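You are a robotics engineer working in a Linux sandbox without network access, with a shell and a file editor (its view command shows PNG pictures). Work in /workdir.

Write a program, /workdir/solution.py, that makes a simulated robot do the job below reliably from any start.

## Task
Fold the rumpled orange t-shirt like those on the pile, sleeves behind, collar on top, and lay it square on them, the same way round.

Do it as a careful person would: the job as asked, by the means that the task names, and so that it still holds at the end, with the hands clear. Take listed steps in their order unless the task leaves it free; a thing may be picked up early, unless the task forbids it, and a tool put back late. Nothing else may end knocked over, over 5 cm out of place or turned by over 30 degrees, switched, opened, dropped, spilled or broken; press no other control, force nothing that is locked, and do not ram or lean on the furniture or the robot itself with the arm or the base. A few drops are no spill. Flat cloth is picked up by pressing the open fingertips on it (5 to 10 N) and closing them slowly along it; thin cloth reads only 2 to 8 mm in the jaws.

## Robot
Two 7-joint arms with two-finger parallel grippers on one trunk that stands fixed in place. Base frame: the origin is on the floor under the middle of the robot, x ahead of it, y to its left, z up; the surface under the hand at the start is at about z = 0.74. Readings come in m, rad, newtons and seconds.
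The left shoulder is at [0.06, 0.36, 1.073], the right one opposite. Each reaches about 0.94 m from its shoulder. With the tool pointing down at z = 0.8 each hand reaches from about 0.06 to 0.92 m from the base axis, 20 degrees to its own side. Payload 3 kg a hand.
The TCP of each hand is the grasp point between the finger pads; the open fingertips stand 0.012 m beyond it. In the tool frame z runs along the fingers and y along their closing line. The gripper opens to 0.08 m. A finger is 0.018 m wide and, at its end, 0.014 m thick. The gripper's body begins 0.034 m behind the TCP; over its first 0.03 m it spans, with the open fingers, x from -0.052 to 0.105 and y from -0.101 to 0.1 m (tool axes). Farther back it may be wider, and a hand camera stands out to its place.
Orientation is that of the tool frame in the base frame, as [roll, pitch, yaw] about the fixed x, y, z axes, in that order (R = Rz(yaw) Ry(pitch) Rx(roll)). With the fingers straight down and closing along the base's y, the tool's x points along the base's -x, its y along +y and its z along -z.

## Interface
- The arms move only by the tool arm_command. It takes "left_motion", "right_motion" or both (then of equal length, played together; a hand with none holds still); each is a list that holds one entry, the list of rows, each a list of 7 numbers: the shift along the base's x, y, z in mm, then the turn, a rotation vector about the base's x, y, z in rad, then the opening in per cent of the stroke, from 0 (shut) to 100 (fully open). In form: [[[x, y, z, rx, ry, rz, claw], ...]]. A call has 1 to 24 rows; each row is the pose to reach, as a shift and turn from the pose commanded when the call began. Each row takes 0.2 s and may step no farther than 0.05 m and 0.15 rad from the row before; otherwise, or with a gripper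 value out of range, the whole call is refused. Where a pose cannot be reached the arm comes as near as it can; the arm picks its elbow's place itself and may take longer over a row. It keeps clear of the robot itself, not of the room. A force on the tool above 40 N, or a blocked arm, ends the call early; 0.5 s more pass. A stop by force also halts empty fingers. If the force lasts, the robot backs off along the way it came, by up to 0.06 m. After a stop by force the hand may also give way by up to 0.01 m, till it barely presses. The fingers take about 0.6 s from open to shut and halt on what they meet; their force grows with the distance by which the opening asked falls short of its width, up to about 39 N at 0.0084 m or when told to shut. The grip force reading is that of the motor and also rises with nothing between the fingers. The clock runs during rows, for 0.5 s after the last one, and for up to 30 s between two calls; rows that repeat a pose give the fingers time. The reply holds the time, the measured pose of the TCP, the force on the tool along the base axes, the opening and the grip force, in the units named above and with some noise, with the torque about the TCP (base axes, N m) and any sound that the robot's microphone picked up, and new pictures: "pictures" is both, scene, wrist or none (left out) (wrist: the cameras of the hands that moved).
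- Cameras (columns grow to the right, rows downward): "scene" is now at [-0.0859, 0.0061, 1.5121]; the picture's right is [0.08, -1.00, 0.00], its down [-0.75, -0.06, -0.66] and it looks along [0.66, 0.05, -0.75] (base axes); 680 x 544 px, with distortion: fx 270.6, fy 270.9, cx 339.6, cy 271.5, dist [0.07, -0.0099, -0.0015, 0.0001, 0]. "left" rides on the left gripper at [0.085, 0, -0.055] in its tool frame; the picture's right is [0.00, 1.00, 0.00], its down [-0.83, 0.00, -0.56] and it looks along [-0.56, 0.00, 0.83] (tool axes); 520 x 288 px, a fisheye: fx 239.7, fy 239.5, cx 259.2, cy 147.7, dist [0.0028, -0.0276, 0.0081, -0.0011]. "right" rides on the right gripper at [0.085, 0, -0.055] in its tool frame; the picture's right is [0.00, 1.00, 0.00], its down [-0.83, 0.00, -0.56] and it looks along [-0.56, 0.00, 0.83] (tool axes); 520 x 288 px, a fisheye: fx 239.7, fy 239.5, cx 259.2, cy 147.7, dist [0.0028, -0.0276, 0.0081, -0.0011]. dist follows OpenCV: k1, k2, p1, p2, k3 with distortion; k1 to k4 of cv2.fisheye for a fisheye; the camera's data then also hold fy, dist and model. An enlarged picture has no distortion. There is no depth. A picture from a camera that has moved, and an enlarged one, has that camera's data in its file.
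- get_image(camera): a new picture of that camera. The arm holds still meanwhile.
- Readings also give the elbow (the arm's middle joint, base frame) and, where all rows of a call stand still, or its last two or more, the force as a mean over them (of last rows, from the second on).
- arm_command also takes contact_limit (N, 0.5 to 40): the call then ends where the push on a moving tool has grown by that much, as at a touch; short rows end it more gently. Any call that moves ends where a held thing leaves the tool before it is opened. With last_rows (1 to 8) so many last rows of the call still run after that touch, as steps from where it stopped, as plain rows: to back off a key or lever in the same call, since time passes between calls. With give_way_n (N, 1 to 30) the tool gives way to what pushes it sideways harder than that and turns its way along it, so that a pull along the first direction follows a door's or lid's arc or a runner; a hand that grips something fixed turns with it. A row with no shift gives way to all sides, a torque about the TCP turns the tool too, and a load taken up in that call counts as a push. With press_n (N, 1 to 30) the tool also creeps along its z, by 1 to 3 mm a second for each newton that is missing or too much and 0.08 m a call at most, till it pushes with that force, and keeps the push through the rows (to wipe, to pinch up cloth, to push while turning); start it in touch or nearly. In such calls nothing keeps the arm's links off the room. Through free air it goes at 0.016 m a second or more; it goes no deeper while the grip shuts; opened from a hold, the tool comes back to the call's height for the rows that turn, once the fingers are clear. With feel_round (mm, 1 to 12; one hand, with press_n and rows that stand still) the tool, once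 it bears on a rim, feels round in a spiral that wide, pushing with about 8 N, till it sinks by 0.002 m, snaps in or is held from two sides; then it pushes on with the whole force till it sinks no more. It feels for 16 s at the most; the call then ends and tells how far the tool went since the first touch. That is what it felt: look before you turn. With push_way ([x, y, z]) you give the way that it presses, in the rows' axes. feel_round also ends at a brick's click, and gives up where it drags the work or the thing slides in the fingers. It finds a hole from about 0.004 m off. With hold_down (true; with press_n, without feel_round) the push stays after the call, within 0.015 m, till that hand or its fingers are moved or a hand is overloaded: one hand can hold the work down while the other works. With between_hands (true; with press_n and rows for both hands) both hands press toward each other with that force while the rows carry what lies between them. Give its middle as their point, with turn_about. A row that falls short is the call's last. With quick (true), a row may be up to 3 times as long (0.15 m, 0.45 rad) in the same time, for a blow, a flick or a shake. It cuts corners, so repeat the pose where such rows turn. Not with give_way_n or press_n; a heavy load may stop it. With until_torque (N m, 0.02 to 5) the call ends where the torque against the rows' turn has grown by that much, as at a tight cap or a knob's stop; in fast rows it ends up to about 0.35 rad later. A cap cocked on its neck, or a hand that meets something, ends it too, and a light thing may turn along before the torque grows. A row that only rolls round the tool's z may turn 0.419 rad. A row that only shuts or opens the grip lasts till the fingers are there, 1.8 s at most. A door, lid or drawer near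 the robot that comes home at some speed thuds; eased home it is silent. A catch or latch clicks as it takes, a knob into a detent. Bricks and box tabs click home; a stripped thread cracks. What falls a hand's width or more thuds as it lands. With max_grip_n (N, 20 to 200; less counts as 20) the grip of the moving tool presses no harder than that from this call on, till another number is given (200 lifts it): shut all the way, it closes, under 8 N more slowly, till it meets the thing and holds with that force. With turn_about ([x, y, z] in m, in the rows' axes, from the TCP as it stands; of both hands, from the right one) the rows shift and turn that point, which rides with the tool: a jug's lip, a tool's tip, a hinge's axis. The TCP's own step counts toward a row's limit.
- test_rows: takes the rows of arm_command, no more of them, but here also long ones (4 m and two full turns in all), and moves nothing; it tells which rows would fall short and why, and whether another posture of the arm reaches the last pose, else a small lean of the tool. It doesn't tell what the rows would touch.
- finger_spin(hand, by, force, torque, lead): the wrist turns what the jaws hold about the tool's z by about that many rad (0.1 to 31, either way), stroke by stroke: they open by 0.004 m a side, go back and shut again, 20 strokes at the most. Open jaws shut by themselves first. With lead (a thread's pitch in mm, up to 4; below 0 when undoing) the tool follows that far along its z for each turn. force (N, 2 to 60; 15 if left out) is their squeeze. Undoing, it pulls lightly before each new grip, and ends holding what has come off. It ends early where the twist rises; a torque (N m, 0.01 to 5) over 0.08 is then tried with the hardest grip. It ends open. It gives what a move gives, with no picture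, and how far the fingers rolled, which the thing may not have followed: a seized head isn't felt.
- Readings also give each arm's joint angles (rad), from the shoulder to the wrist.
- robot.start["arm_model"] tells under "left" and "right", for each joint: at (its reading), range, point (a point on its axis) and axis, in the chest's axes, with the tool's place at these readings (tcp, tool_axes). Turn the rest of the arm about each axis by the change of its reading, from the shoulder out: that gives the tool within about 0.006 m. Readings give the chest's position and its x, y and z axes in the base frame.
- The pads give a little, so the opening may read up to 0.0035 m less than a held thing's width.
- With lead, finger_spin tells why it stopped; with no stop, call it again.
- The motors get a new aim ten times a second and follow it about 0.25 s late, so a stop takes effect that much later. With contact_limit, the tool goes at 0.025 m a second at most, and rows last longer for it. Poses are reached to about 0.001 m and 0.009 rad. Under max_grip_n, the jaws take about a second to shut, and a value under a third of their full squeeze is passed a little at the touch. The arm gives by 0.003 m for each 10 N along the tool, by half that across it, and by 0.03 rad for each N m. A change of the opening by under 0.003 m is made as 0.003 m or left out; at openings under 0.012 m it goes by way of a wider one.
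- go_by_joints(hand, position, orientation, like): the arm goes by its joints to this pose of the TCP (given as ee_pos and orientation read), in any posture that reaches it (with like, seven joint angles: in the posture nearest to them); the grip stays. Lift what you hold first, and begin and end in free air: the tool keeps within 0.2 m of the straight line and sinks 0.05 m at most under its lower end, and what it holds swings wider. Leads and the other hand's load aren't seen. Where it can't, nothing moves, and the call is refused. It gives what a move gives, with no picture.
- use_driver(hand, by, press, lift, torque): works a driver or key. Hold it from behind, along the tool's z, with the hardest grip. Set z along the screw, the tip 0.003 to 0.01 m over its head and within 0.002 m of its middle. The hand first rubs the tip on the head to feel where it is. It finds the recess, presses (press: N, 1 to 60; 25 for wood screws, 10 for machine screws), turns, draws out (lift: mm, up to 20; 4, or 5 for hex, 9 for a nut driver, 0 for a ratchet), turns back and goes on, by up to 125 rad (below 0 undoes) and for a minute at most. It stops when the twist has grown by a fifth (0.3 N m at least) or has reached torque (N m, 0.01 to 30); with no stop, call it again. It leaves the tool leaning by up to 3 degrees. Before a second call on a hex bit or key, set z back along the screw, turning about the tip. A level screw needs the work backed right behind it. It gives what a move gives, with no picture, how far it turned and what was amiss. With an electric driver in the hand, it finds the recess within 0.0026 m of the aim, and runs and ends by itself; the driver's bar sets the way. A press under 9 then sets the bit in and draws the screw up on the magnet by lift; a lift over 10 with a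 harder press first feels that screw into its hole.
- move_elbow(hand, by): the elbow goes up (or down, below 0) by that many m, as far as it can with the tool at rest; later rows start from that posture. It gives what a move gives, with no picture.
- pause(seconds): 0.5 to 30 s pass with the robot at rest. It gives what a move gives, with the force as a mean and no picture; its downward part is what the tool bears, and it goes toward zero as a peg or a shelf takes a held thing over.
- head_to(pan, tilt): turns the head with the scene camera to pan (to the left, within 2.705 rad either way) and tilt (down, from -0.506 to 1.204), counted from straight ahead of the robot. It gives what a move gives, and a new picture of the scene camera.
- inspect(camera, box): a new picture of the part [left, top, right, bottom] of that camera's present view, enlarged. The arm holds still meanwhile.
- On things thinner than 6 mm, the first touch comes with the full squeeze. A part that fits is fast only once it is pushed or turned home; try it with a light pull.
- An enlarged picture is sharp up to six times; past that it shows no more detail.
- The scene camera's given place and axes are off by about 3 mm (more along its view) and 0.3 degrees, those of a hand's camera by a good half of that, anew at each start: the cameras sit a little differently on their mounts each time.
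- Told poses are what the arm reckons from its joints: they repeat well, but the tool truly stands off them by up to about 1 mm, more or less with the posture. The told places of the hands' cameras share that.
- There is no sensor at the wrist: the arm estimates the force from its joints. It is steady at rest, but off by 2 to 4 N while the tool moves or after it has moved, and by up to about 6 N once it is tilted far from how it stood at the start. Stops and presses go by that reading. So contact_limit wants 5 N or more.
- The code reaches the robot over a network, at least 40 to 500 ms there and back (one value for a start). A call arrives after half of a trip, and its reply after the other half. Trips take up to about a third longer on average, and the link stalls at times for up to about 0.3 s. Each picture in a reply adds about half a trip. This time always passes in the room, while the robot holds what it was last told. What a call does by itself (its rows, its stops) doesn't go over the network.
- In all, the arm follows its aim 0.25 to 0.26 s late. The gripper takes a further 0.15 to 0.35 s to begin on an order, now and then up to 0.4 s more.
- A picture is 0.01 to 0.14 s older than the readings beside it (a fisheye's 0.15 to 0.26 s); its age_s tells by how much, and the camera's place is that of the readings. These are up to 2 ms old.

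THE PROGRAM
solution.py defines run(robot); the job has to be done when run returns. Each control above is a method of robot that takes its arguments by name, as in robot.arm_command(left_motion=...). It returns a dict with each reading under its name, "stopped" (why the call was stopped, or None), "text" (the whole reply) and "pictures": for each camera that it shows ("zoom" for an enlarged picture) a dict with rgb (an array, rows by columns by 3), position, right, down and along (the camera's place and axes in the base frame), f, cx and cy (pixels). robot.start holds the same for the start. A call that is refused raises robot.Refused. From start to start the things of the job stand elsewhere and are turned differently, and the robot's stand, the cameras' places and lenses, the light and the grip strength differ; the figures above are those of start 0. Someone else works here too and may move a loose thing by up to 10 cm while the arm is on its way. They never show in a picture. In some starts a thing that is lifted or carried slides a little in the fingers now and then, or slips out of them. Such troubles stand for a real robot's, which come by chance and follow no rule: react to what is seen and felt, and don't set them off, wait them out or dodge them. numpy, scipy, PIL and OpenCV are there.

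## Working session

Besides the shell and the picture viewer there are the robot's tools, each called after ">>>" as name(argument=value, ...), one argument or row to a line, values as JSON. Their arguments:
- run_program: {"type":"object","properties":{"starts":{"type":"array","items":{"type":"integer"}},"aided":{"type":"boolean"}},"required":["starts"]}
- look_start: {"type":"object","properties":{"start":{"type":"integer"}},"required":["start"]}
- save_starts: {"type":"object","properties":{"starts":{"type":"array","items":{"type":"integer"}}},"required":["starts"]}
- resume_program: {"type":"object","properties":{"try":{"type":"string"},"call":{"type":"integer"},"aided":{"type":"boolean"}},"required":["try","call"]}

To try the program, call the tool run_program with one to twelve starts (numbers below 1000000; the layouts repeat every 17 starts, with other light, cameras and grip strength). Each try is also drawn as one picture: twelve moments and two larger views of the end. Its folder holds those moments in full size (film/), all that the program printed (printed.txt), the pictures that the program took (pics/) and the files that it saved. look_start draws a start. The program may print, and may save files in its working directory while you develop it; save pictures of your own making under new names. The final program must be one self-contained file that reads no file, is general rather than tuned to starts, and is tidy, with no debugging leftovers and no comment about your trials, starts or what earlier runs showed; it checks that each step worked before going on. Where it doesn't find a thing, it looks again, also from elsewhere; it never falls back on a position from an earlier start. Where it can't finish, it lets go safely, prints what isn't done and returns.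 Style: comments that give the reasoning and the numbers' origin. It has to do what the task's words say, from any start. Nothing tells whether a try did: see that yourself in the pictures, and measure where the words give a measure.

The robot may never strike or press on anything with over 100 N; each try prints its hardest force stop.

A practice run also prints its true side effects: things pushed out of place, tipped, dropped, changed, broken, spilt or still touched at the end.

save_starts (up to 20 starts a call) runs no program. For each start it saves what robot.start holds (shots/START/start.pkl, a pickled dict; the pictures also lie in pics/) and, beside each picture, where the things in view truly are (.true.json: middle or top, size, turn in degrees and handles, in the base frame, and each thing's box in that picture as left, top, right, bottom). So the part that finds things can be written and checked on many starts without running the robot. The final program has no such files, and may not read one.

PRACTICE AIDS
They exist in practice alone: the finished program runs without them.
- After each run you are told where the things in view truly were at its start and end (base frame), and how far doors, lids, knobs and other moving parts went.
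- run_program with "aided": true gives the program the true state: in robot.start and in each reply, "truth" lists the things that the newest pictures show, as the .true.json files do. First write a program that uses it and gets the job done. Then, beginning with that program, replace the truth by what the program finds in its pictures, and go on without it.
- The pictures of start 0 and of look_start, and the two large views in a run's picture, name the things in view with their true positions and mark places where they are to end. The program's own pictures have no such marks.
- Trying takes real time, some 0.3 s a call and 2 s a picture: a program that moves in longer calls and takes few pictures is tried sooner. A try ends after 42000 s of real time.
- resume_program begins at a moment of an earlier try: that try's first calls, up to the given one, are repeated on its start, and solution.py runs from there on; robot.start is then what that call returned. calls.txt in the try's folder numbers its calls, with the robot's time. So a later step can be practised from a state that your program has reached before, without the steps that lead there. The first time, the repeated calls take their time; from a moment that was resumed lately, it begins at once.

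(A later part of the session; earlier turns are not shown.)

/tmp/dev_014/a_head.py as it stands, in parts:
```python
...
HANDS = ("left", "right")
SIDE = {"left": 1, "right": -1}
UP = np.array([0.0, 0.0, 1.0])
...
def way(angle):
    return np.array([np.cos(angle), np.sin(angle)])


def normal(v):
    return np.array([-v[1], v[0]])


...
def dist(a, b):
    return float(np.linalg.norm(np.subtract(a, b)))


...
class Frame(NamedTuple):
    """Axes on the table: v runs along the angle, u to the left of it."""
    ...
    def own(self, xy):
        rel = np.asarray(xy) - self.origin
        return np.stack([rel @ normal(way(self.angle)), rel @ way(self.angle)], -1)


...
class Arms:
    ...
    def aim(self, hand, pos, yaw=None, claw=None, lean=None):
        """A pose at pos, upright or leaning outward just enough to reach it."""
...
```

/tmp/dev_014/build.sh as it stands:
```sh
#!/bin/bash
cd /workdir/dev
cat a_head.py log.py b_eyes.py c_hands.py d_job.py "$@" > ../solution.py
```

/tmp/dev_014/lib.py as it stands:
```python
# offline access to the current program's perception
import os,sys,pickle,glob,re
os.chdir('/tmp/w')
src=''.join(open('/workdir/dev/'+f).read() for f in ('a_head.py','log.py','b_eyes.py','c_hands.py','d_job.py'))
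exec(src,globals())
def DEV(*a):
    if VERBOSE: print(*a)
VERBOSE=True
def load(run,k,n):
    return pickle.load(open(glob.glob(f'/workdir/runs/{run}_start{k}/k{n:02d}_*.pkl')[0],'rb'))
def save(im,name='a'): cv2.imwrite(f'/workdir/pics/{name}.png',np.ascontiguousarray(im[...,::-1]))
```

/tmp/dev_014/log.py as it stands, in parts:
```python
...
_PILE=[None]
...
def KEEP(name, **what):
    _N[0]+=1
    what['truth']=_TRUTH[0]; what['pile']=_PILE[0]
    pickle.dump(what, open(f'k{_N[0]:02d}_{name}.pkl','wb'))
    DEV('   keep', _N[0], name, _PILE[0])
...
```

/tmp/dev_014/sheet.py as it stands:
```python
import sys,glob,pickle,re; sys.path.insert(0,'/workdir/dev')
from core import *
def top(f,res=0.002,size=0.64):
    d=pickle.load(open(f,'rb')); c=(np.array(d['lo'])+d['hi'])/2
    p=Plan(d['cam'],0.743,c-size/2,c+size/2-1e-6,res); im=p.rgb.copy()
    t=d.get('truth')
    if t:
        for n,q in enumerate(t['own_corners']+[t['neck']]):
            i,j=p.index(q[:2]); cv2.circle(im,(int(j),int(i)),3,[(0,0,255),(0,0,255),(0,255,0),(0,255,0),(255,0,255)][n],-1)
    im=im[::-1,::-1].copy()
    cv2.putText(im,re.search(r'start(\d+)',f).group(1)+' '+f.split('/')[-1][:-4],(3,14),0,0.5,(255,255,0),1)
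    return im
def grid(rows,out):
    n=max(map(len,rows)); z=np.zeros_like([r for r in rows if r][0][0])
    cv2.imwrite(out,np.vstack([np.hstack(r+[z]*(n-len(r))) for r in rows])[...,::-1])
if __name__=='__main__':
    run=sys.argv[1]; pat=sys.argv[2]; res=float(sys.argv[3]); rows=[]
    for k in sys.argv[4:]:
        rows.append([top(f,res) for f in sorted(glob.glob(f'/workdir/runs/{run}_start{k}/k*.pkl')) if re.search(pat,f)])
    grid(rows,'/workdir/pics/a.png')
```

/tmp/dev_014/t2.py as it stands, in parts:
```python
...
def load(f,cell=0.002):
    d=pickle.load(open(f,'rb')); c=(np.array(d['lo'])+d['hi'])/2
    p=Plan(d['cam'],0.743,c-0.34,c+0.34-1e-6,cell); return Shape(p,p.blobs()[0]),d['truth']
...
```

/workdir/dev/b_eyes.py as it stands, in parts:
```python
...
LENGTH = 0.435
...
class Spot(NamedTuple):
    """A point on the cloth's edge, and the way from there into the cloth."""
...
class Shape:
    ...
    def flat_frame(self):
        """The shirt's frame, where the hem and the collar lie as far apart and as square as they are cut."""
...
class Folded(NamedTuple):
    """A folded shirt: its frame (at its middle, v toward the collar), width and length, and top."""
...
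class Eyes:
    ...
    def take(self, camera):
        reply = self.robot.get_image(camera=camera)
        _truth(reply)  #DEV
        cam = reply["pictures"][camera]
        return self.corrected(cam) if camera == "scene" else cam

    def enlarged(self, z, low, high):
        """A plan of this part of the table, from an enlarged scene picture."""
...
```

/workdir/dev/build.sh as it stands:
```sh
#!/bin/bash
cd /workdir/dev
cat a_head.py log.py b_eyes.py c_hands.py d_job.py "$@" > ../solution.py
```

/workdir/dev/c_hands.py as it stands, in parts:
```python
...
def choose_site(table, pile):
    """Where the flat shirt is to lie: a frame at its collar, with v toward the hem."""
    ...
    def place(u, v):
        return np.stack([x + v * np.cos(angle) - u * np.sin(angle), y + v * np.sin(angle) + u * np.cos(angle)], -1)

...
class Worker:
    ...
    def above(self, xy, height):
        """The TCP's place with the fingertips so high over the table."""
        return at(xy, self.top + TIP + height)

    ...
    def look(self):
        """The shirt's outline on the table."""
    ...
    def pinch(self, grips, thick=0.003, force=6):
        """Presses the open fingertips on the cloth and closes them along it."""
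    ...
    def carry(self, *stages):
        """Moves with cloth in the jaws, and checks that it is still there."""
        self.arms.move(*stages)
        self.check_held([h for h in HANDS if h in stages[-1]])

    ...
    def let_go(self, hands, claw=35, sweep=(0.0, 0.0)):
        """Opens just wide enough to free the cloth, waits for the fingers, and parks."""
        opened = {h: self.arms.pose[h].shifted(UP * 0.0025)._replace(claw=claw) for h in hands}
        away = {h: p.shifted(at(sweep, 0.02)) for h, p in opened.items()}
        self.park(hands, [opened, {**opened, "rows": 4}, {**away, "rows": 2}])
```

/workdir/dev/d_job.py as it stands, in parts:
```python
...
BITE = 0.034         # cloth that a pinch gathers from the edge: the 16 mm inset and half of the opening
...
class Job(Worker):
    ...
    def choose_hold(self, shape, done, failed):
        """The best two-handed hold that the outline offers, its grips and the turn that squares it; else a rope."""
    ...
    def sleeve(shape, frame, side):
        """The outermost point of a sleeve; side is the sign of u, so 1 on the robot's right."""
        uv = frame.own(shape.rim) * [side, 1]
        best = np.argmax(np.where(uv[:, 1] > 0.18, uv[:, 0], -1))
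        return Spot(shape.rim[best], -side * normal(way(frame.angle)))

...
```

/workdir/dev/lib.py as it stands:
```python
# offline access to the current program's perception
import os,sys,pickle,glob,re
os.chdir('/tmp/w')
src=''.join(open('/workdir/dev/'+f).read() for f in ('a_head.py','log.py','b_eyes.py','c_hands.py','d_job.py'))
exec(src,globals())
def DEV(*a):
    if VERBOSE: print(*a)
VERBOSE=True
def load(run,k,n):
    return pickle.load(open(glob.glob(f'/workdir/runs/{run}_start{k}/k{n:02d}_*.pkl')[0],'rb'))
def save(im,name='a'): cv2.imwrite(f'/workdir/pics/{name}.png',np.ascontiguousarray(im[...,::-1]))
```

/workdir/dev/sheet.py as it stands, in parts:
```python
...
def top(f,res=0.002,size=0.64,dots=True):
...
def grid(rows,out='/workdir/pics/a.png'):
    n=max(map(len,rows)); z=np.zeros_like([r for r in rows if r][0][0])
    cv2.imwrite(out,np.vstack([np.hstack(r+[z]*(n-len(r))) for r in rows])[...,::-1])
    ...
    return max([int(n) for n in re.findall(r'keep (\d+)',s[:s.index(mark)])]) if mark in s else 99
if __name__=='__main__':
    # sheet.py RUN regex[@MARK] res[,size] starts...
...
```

View /workdir/pics/a.png

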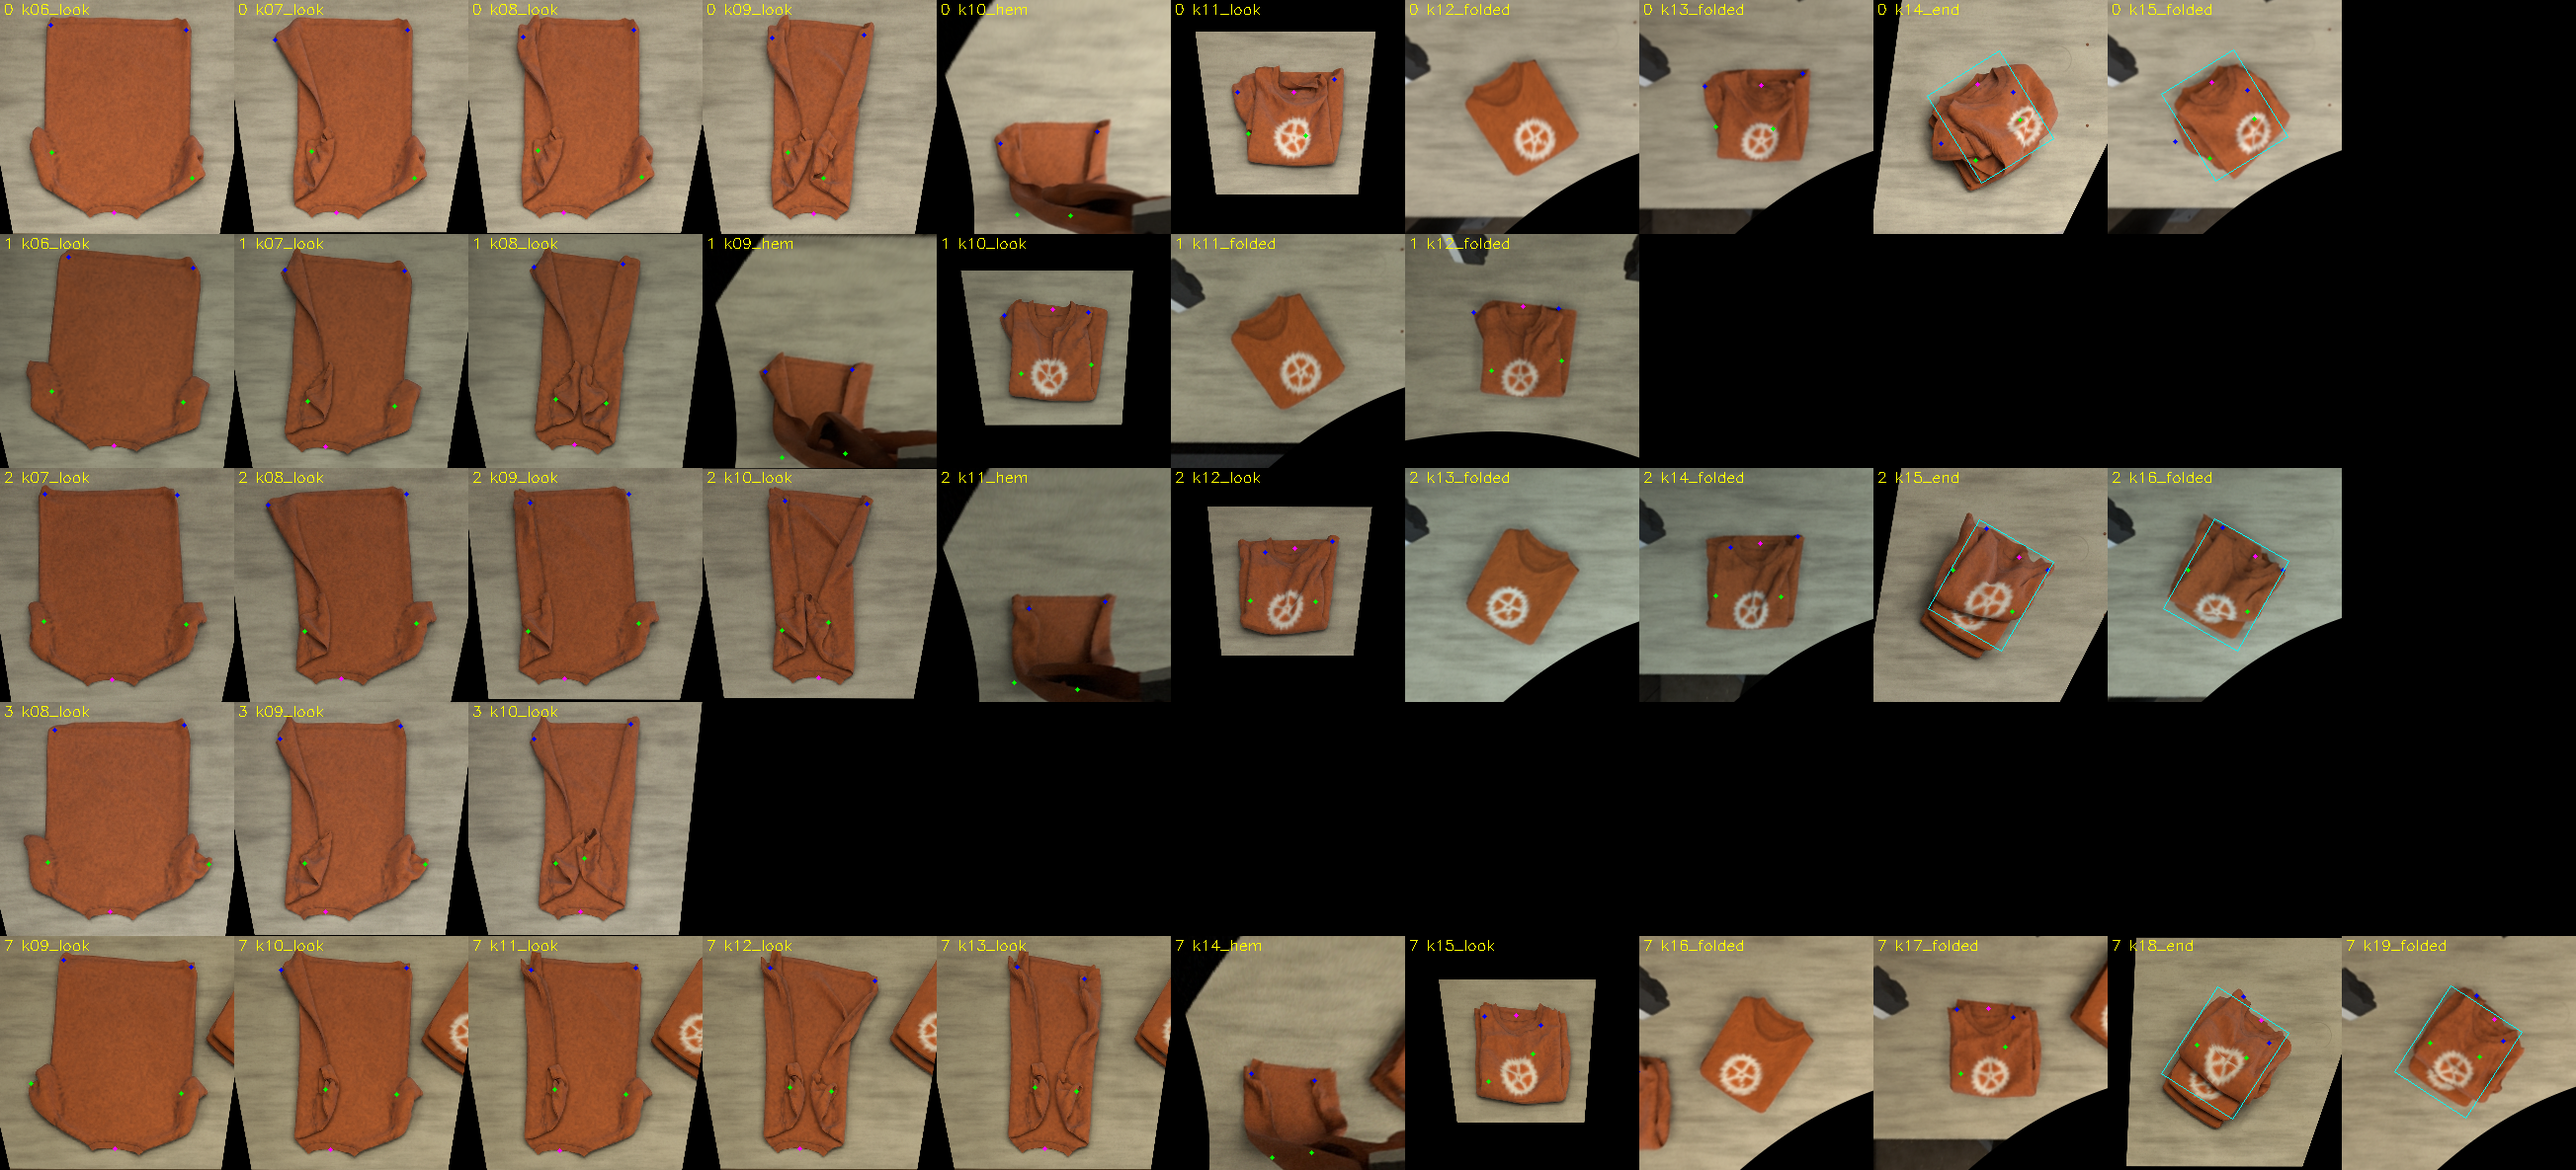

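```bash
cd /workdir; python3 - <<'E'
import sys; sys.path.insert(0,'/workdir/dev')
from sheet import *
R='/workdir/runs/015_start'
def g(k,n): return glob.glob(f'{R}{k}/k{n:02d}_*.pkl')[0]
grid([[top(g(k,n),0.001,0.5,False) for k,n in row] for row in ([(1,7),(1,8),(7,13)],[(1,10),(7,15),(7,18)])])
E
```

```text
(no output)
```

View /workdir/pics/a.png

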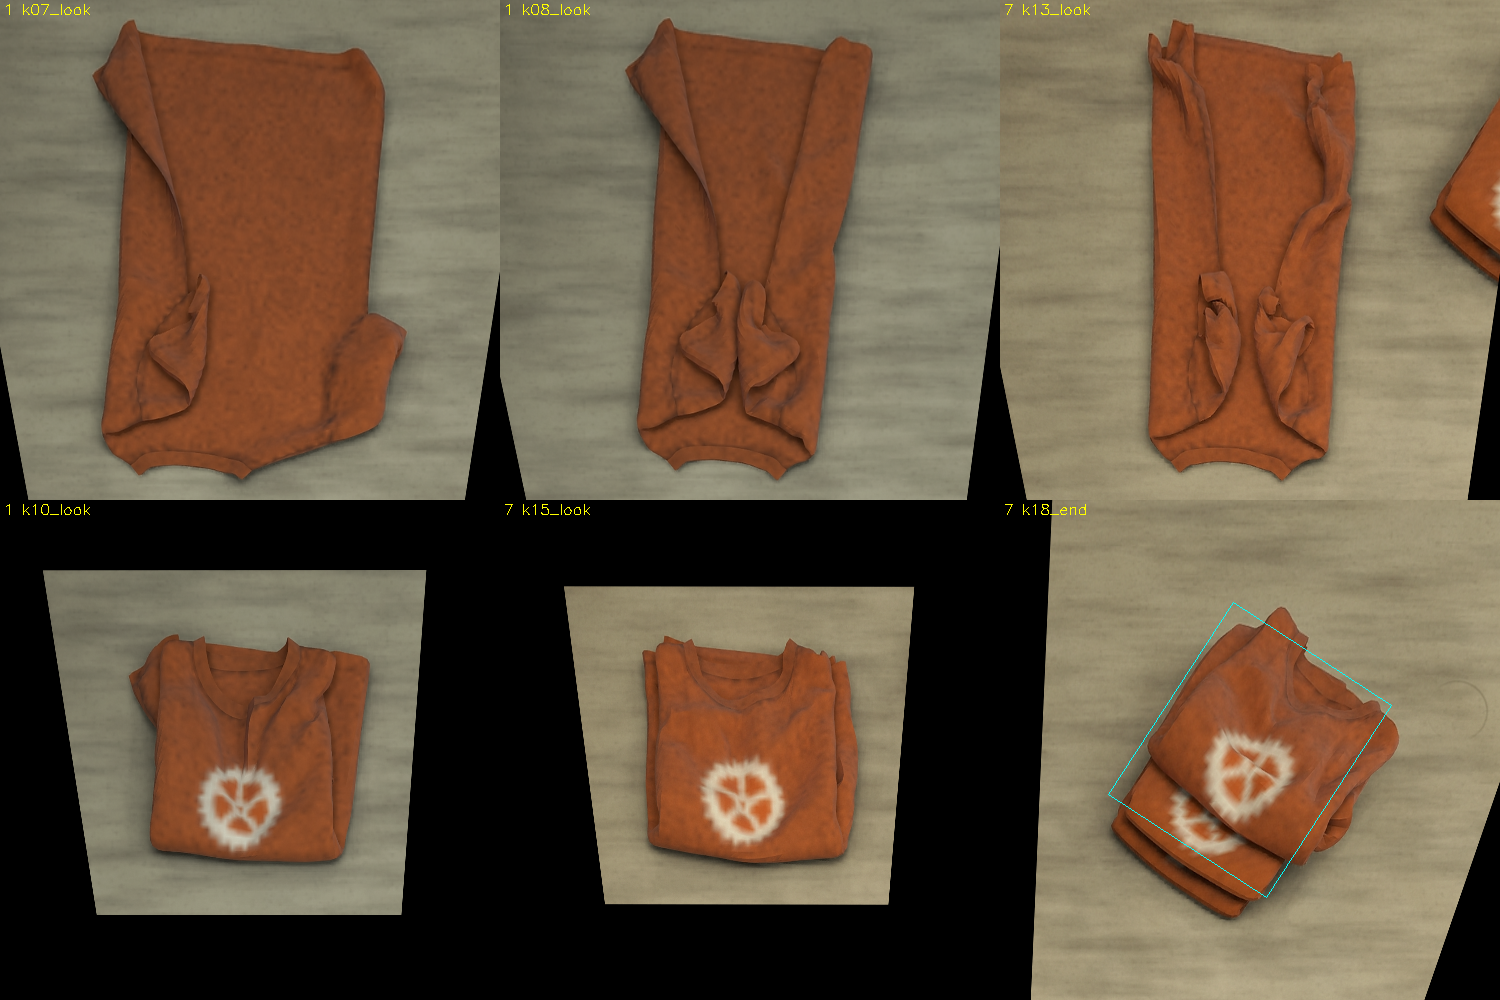

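View /workdir/runs/015_start7/film.png

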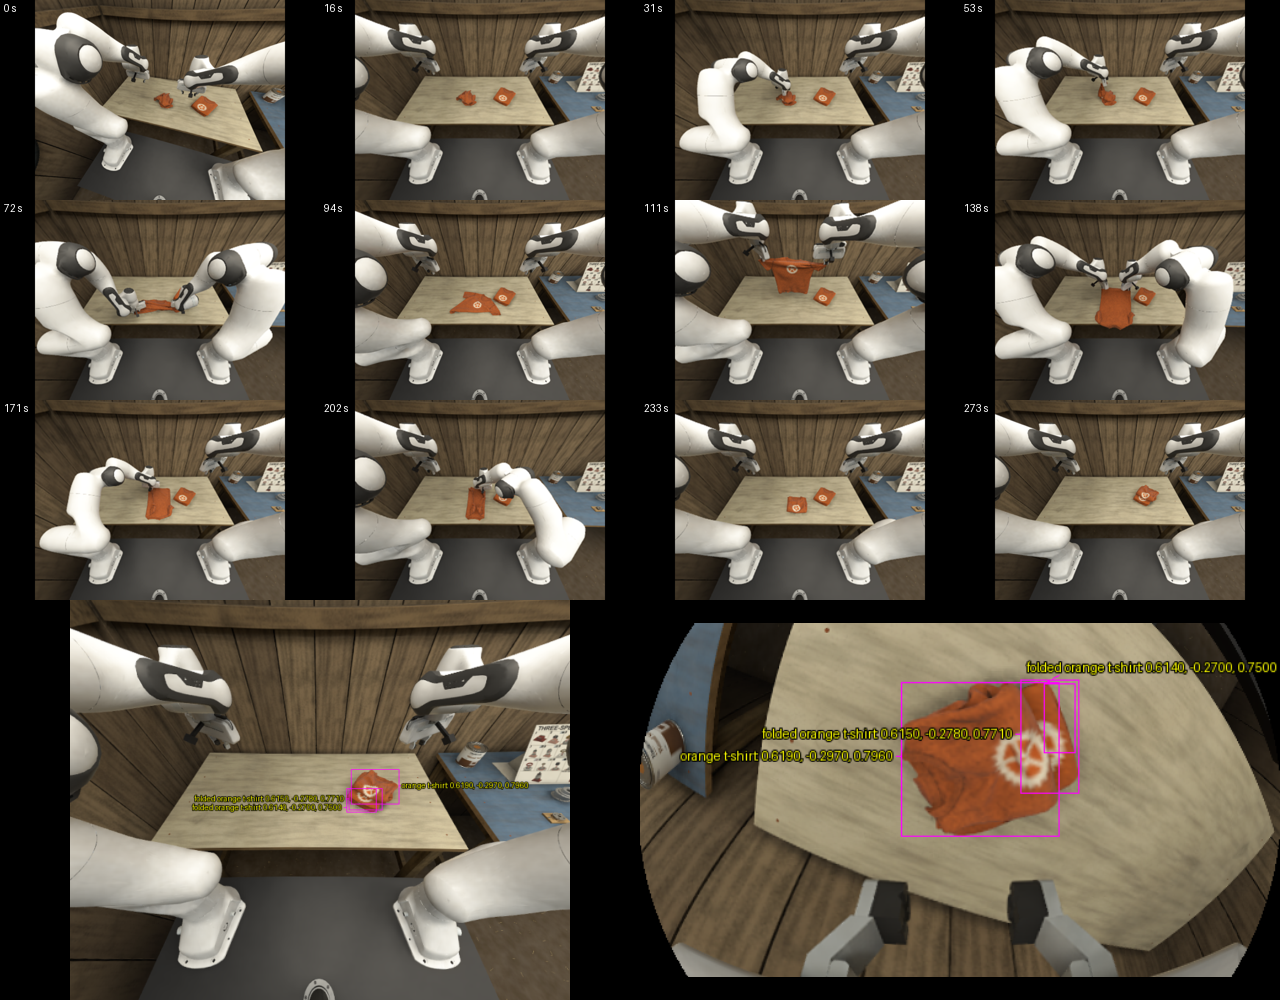

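```bash
cd /workdir; ls runs/007_start10 runs/01[0-3]_start10 | tr '\n' ' '; echo; python3 - <<'E'
import sys; sys.path.insert(0,'/workdir/dev')
from sheet import *
for r in ['007_start10','013_start10','015_start0','015_start1','015_start2','015_start7']:
    print(r,[(f.split('/')[-1][:-4],(pickle.load(open(f,'rb')).get('truth') or {}).get('top_z')) for f in sorted(glob.glob(f'/workdir/runs/{r}/k*.pkl'))][-10:])
fs=sorted(glob.glob('/workdir/runs/007_start10/k*.pkl'))
ims=[top(f,0.0013,0.56,False) for f in fs]
grid([ims[i:i+4] for i in range(0,len(ims),4)])
E
```

```text
runs/007_start10: calls.txt film film.png full.txt k01_sidel.pkl k02_sider.pkl k03_sider.pkl k04_sidel.pkl k05_sider.pkl k06_strip.pkl k07_folded.pkl pics printed.txt solution.py  runs/010_start10: calls.txt film film.png full.txt k01_hang.pkl k02_laid.pkl k03_end.pkl pics printed.txt solution.py  runs/011_start10: calls.txt film film.png full.txt k01_drag.pkl k02_drag.pkl k03_drag.pkl k04_drag.pkl k05_end.pkl pics printed.txt solution.py  runs/012_start10: calls.txt film film.png full.txt k01_drag.pkl k02_drag.pkl k03_drag.pkl k04_drag.pkl k05_end.pkl pics printed.txt solution.py  runs/013_start10: calls.txt film film.png full.txt k01_drag.pkl k02_drag.pkl k03_drag.pkl k04_drag.pkl k05_end.pkl pics printed.txt solution.py 
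007_start10 [('k01_sidel', 0.774), ('k02_sider', 0.774), ('k03_sider', 0.776), ('k04_sidel', 0.775), ('k05_sider', 0.775), ('k06_strip', 0.775), ('k07_folded', 0.785)]
013_start10 [('k01_drag', 0.849), ('k02_drag', 0.844), ('k03_drag', 0.839), ('k04_drag', 0.825), ('k05_end', 0.821)]
015_start0 [('k06_look', 0.778), ('k07_look', 0.778), ('k08_look', 0.777), ('k09_look', 0.775), ('k10_hem', 0.988), ('k11_look', 0.782), ('k12_folded', 0.782), ('k13_folded', 0.782), ('k14_end', 0.824), ('k15_folded', 0.824)]
015_start1 [('k03_tip', 0.813), ('k04_look', 0.785), ('k05_look', 0.767), ('k06_look', 0.768), ('k07_look', 0.771), ('k08_look', 0.772), ('k09_hem', 0.987), ('k10_look', 0.782), ('k11_folded', 0.782), ('k12_folded', 0.782)]
015_start2 [('k07_look', 0.769), ('k08_look', 0.776), ('k09_look', 0.782), ('k10_look', 0.782), ('k11_hem', 0.986), ('k12_look', 0.781), ('k13_folded', 0.781), ('k14_folded', 0.781), ('k15_end', 0.827), ('k16_folded', 0.827)]
015_start7 [('k10_look', 0.778), ('k11_look', 0.777), ('k12_look', 0.777), ('k13_look', 0.777), ('k14_hem', 0.991), ('k15_look', 0.788), ('k16_folded', 0.788), ('k17_folded', 0.788), ('k18_end', 0.829), ('k19_folded', 0.829)]
```

View /workdir/pics/a.png

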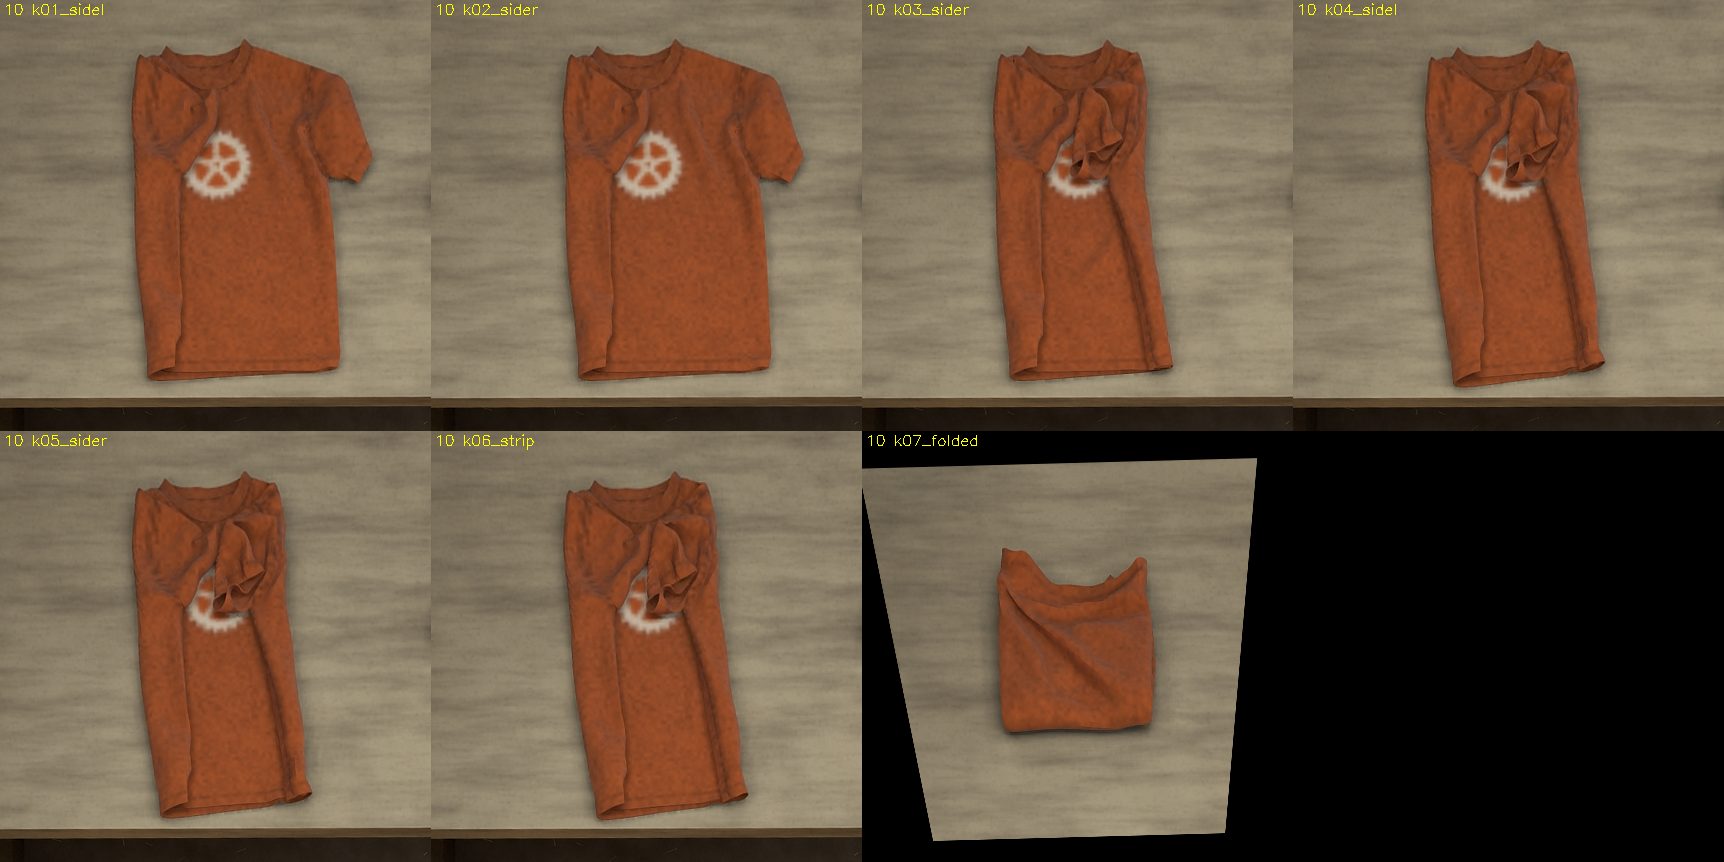

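```bash
cd /workdir; sed -n '30,50p' runs/015_start0/calls.txt; grep "^site\|^survey" runs/015_start0/full.txt; cat > dev/xbase.py <<'E'


def quick(robot):
    """A job without the survey (resume experiments)."""
    job = Job(robot)
    job.top = 0.7403
    job.eyes.take("scene")
    xy, yaw, _ = _PILE[0][0]
    f = Frame(np.array(xy), math.radians(yaw + 90))
    job.pile = Folded(f, np.array([0.177, 0.213]), 0.778, f.place([0, -0.058]), None)
    job.site = choose_site(job.table, job.pile)
    return job


def snap(job, name, lo=(0.25, -0.35), hi=(0.85, 0.35), z=0.9):
    cam = job.eyes.enlarged(z, np.array(lo), np.array(hi)).cam
    KEEP(name, cam=cam, lo=np.array(lo), hi=np.array(hi))
E
cat > dev/x1.py <<'E'


def hem_lay(self, turn):
    arms, site = self.arms, self.site
    yaw = {h: arms.pose[h].yaw + turn for h in HANDS}
    width = dist(arms.pose["left"].pos, arms.pose["right"].pos)

    def line(v, height, lean=None):
        return {h: arms.aim(h, self.above(site.place([SIDE[h] * width / 2, v]), height), yaw[h], lean=lean) for h in HANDS}
    back = -way(site.angle)
    self.carry({h: arms.aim(h, arms.pose[h].pos + UP * 0.12) for h in HANDS}, line(0.25, 0.46), line(0.36, 0.45))
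    snap(self, "raw")
    self.carry(line(0.05, 0.17))
    snap(self, "raw", z=0.8)
    self.carry(line(-0.02, 0.36), line(-0.06, 0.44, back * 0.5))
    snap(self, "raw")
    self.carry(line(0.145, 0.25))
    snap(self, "raw", z=0.8)
    self.carry(line(0.35, 0.06), line(LENGTH - 0.024, 0.012))
    self.let_go(HANDS)


def fold_to(self, hand, spot, end, high):
    arms = self.arms
    grips = self.grips(hand, spot, askew=0.9)
    self.pinch(grips and {hand: grips[0]})
    start = arms.pose[hand].pos[:2]
    arc = [self.above(start + (end - start) * (1 - math.cos(t)) / 2, 0.003 + 0.003 * t + high * dist(start, end) * math.sin(t))
           for t in np.linspace(0, math.pi, 8)[1:]]
    self.carry(*({hand: arms.aim(hand, pos)} for pos in arc))
    self.let_go([hand])


def run(robot):
    job = quick(robot)
    shape = job.look()
    kind, grips, turn = job.choose_hold(shape, [], [])
    job.pinch(grips, 0.004)
    hem_lay(job, turn)
    shape = job.look()
    frame = shape.flat_frame()
    flat = shape
    for hand, v in (("left", 0.06), ("right", 0.12)):
        side = -SIDE[hand]
        tip = frame.own(job.sleeve(flat, frame, side).xy)
        uv = frame.own(shape.rim) * [side, 1]
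        u = uv[abs(uv[:, 1] - v) < 0.005, 0].max()
        inward = -side * normal(way(frame.angle))
        fold_to(job, hand, Spot(frame.place([side * u, v]), inward, False), frame.place([side * (2 * 0.08 - (u - BITE)), v]), 0.5)
        shape = job.look()
        fold_to(job, hand, job.sleeve(shape, frame, side), frame.place([side * (2 * 0.09 - (abs(tip[0]) - BITE)), tip[1]]), 0.33)
        shape = job.look()
E
dev/build.sh xbase.py x1.py
```

```text
30 56.0 s arm_command
31 58.2 s arm_command
32 59.5 s arm_command
33 61.7 s arm_command
34 64.2 s arm_command
35 68.5 s arm_command
36 72.9 s arm_command
37 73.1 s get_image
38 73.4 s inspect
39 77.1 s arm_command
40 78.6 s arm_command
41 80.7 s arm_command
42 82.0 s arm_command
43 87.7 s arm_command
44 89.3 s arm_command
45 94.4 s arm_command
46 94.6 s get_image
47 94.9 s inspect
48 98.3 s arm_command
49 99.8 s arm_command
50 102.4 s arm_command
site 0.337 0.0 -0.0 0.034
survey [ 0.292  0.992 -0.748  0.652] 0.7402 [-0.0008  0.0002  0.    ]
```

>>> resume_program(
  try="015_start0",
  call=36,
  aided=true,
)

```text
start 0: the program ran to its end; ended at 164 s after 47 calls; force stops 0; side effects: none; picture: runs/016_start0/film.png
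truly, at the start (base frame, m): orange t-shirt middle [0.578, -0.022, 0.768], its own corners (two of the hem, then the upper outer ends) [[0.558, -0.084, 0.742], [0.646, -0.058, 0.742], [0.674, -0.029, 0.741], [0.494, -0.064, 0.741]], the middle of its top edge [0.601, 0.077, 0.742], 20% lying open; folded orange t-shirt middle [0.529, -0.428, 0.771], turned -58.0 degrees; folded orange t-shirt middle [0.525, -0.43, 0.75], turned -61.0 degrees
truly, at the end (base frame, m): orange t-shirt middle [0.537, 0.006, 0.748], its own corners (two of the hem, then the upper outer ends) [[0.744, -0.001, 0.75], [0.709, -0.089, 0.747], [0.436, 0.028, 0.768], [0.478, 0.045, 0.755]], the middle of its top edge [0.344, 0.011, 0.742], 50% lying open; folded orange t-shirt middle [0.529, -0.428, 0.771], turned -58.0 degrees; folded orange t-shirt middle [0.525, -0.43, 0.75], turned -61.0 degrees
```

```bash
cd /workdir; cat > dev/show.py <<'E'
# show.py FOLDER cell_px columns [from]: plans (raw for *_raw) of all kept pictures
import sys; sys.path.insert(0,'/workdir/dev')
from sheet import *
def raw(f,n):
    im=pickle.load(open(f,'rb'))['cam']['rgb']; k=n/max(im.shape[:2]); im=cv2.resize(im,None,fx=k,fy=k,interpolation=cv2.INTER_AREA)
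    out=np.zeros((n,n,3),np.uint8); out[:im.shape[0],:im.shape[1]]=im[:n,:n]; cv2.putText(out,f.split('/')[-1][:-4],(3,14),0,0.5,(255,255,0),1); return out
def tile(f,n,size):
    return raw(f,n) if 'raw' in f else top(f,size/n,size,False)
if __name__=='__main__':
    n=int(sys.argv[2]); c=int(sys.argv[3]); size=float(sys.argv[4]) if len(sys.argv)>4 else 0.56
    fs=[f for r in sys.argv[1].split(',') for f in sorted(glob.glob(f'/workdir/runs/{r}*/k*.pkl'))[int(sys.argv[5]) if len(sys.argv)>5 else 0:]]
    ims=[tile(f,n,size) for f in fs]; grid([ims[i:i+c] for i in range(0,len(ims),c)])
    print([(f.split('/')[-1][:3],(pickle.load(open(f,'rb')).get('truth') or {}).get('top_z')) for f in fs])
E
python3 dev/show.py 016 380 5
```

```text
[('k01', 0.769), ('k02', 1.197), ('k03', 0.921), ('k04', 1.195), ('k05', 1.0), ('k06', 0.775), ('k07', 0.776), ('k08', 0.775), ('k09', 0.775), ('k10', 0.786)]
```

View /workdir/pics/a.png

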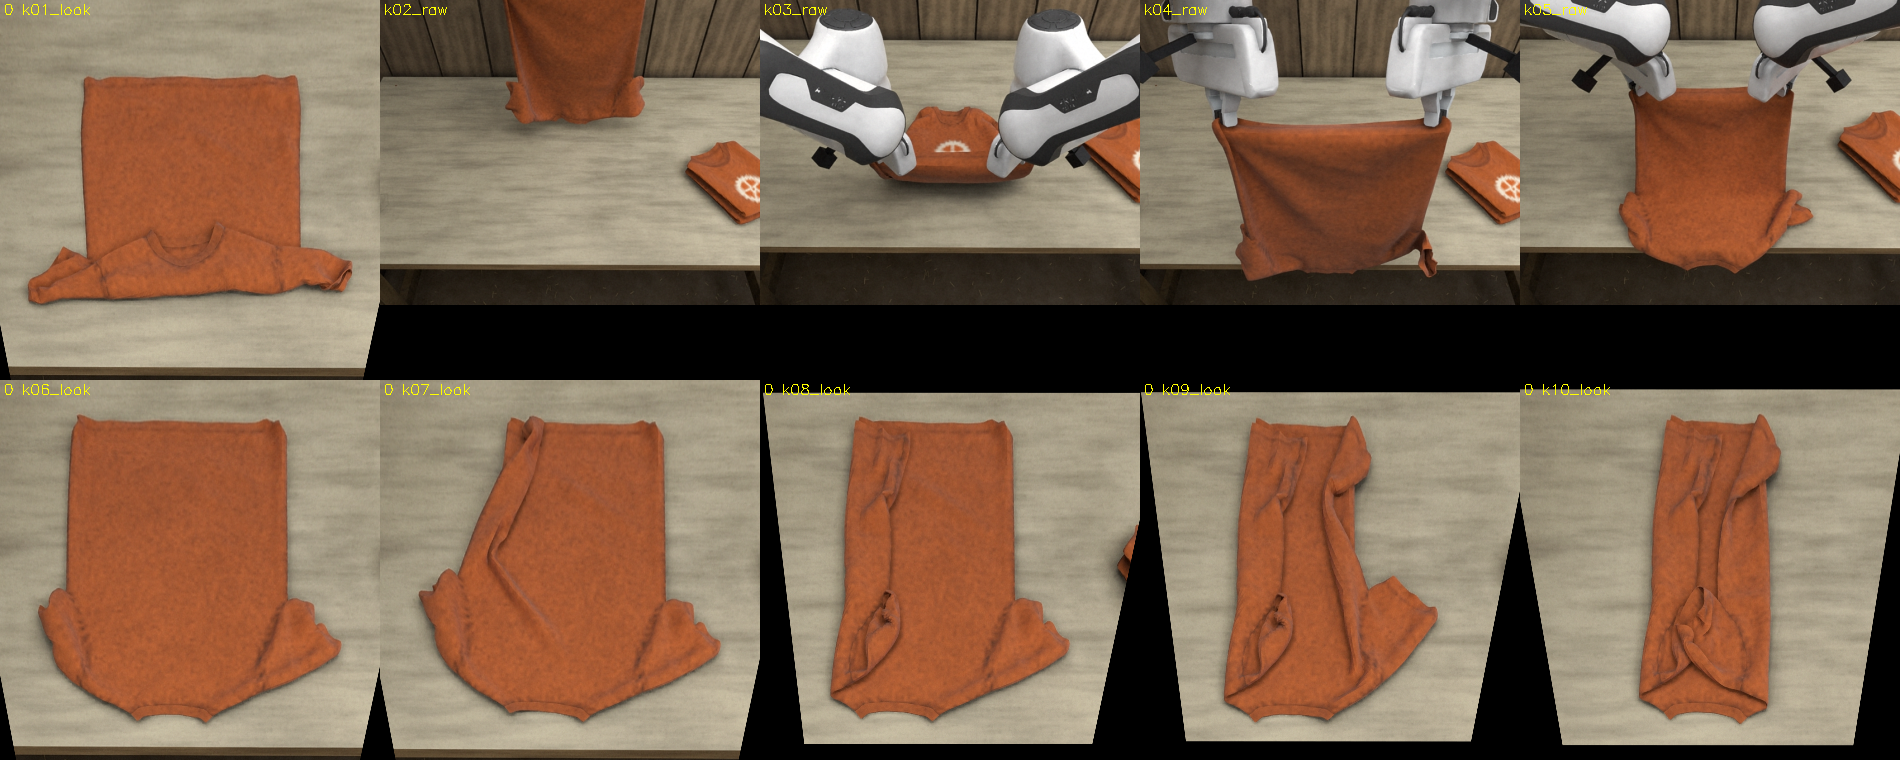

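```bash
cd /workdir; for r in 008 009 010 011 012 013; do echo "== $r"; tail -22 runs/${r}_start10/solution.py | cut -c1-210 | sed -n '/^def run/,$p'; done; python3 - <<'E'
import sys; sys.path.insert(0,'/workdir/dev')
from show import *
rows=[]
for r in ('008','009','010','011','012','013'):
    fs=sorted(glob.glob(f'/workdir/runs/{r}_start10/k*.pkl')); rows.append([raw(f,300) for f in fs])
grid(rows)
E
```

```text
== 008
== 009
== 010
== 011
def run(robot):
    s=X(robot,10); a=s.a; h='right'
    PC=np.array([0.588,-0.36]); D=way(math.radians(-23)); N=normal(D); PT=0.782-0.74
    d=np.array([1.0,0]); n=normal(d); turn=heading(D)
    def snap(name):
        KEEP(name,cam=s.zoom([[PC[0]+i*0.16,PC[1]+0.06+j*0.25,z] for i in(-1,1) for j in(-1,1) for z in(0.74,0.9)]))
    Z=s.floor+PT
    G=np.array([0.645,-0.028])
    g=s.grip_pose(h,G,math.pi/2,turn,claw=60,prefer=0)
    g=g._replace(yaw=0.0)
    s.pinch({h:g},thick=0.013,press=9,inward={h:n})
    y=g.yaw+turn; P=lambda t,z,l=0,y=y:{h:a.aim(h,at(PC-N*t,Z+z),y,lean=N*l),'step':0.035}
    s.go({**{h:a.pose[h]},'rows':2},{h:a.aim(h,at(G+[0.005,-0.03],Z+0.03))},P(-0.15,0.06,0.3))
    path={'A':[(-0.05,0.11),(0.02,0.105),(0.07,0.06),(0.10,0.02)],
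          'B':[(-0.09,0.21),(-0.07,0.16),(0.03,0.08),(0.10,0.02)],
          'C':[(-0.05,0.045),(0.02,0.04),(0.07,0.035),(0.10,0.02)]}[V]
    for t,z in path:
        s.go(P(t,z,0.55)); snap('drag')
    s.go(*s.letgo([h],45)); s.park([h])
    s.look('end',PC,0.2,0.055)
V='A'
== 012
def run(robot):
    s=X(robot,10); a=s.a; h='right'
    PC=np.array([0.588,-0.36]); D=way(math.radians(-23)); N=normal(D); PT=0.782-0.74
    d=np.array([1.0,0]); n=normal(d); turn=heading(D)
    def snap(name):
        KEEP(name,cam=s.zoom([[PC[0]+i*0.16,PC[1]+0.06+j*0.25,z] for i in(-1,1) for j in(-1,1) for z in(0.74,0.9)]))
    Z=s.floor+PT
    G=np.array([0.645,-0.028])
    g=s.grip_pose(h,G,math.pi/2,turn,claw=60,prefer=0)
    g=g._replace(yaw=0.0)
    s.pinch({h:g},thick=0.013,press=9,inward={h:n})
    y=g.yaw+turn; P=lambda t,z,l=0,y=y:{h:a.aim(h,at(PC-N*t,Z+z),y,lean=N*l),'step':0.035}
    s.go({**{h:a.pose[h]},'rows':2},{h:a.aim(h,at(G+[0.005,-0.03],Z+0.03))},P(-0.15,0.06,0.3))
    path={'A':[(-0.05,0.11),(0.02,0.105),(0.07,0.06),(0.10,0.02)],
          'B':[(-0.09,0.21),(-0.07,0.16),(0.03,0.08),(0.10,0.02)],
          'C':[(-0.05,0.045),(0.02,0.04),(0.07,0.035),(0.10,0.02)]}[V]
    for t,z in path:
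        s.go(P(t,z,0.55)); snap('drag')
    s.go(*s.letgo([h],45)); s.park([h])
    s.look('end',PC,0.2,0.055)
V='B'
== 013
def run(robot):
    s=X(robot,10); a=s.a; h='right'
    PC=np.array([0.588,-0.36]); D=way(math.radians(-23)); N=normal(D); PT=0.782-0.74
    d=np.array([1.0,0]); n=normal(d); turn=heading(D)
    def snap(name):
        KEEP(name,cam=s.zoom([[PC[0]+i*0.16,PC[1]+0.06+j*0.25,z] for i in(-1,1) for j in(-1,1) for z in(0.74,0.9)]))
    Z=s.floor+PT
    G=np.array([0.645,-0.028])
    g=s.grip_pose(h,G,math.pi/2,turn,claw=60,prefer=0)
    g=g._replace(yaw=0.0)
    s.pinch({h:g},thick=0.013,press=9,inward={h:n})
    y=g.yaw+turn; P=lambda t,z,l=0,y=y:{h:a.aim(h,at(PC-N*t,Z+z),y,lean=N*l),'step':0.035}
    s.go({**{h:a.pose[h]},'rows':2},{h:a.aim(h,at(G+[0.005,-0.03],Z+0.03))},P(-0.15,0.06,0.3))
    path={'A':[(-0.05,0.11),(0.02,0.105),(0.07,0.06),(0.10,0.02)],
          'B':[(-0.09,0.21),(-0.07,0.16),(0.03,0.08),(0.10,0.02)],
          'C':[(-0.05,0.045),(0.02,0.04),(0.07,0.035),(0.10,0.02)]}[V]
    for t,z in path:
        s.go(P(t,z,0.55)); snap('drag')
    s.go(*s.letgo([h],45)); s.park([h])
    s.look('end',PC,0.2,0.055)
V='C'
```

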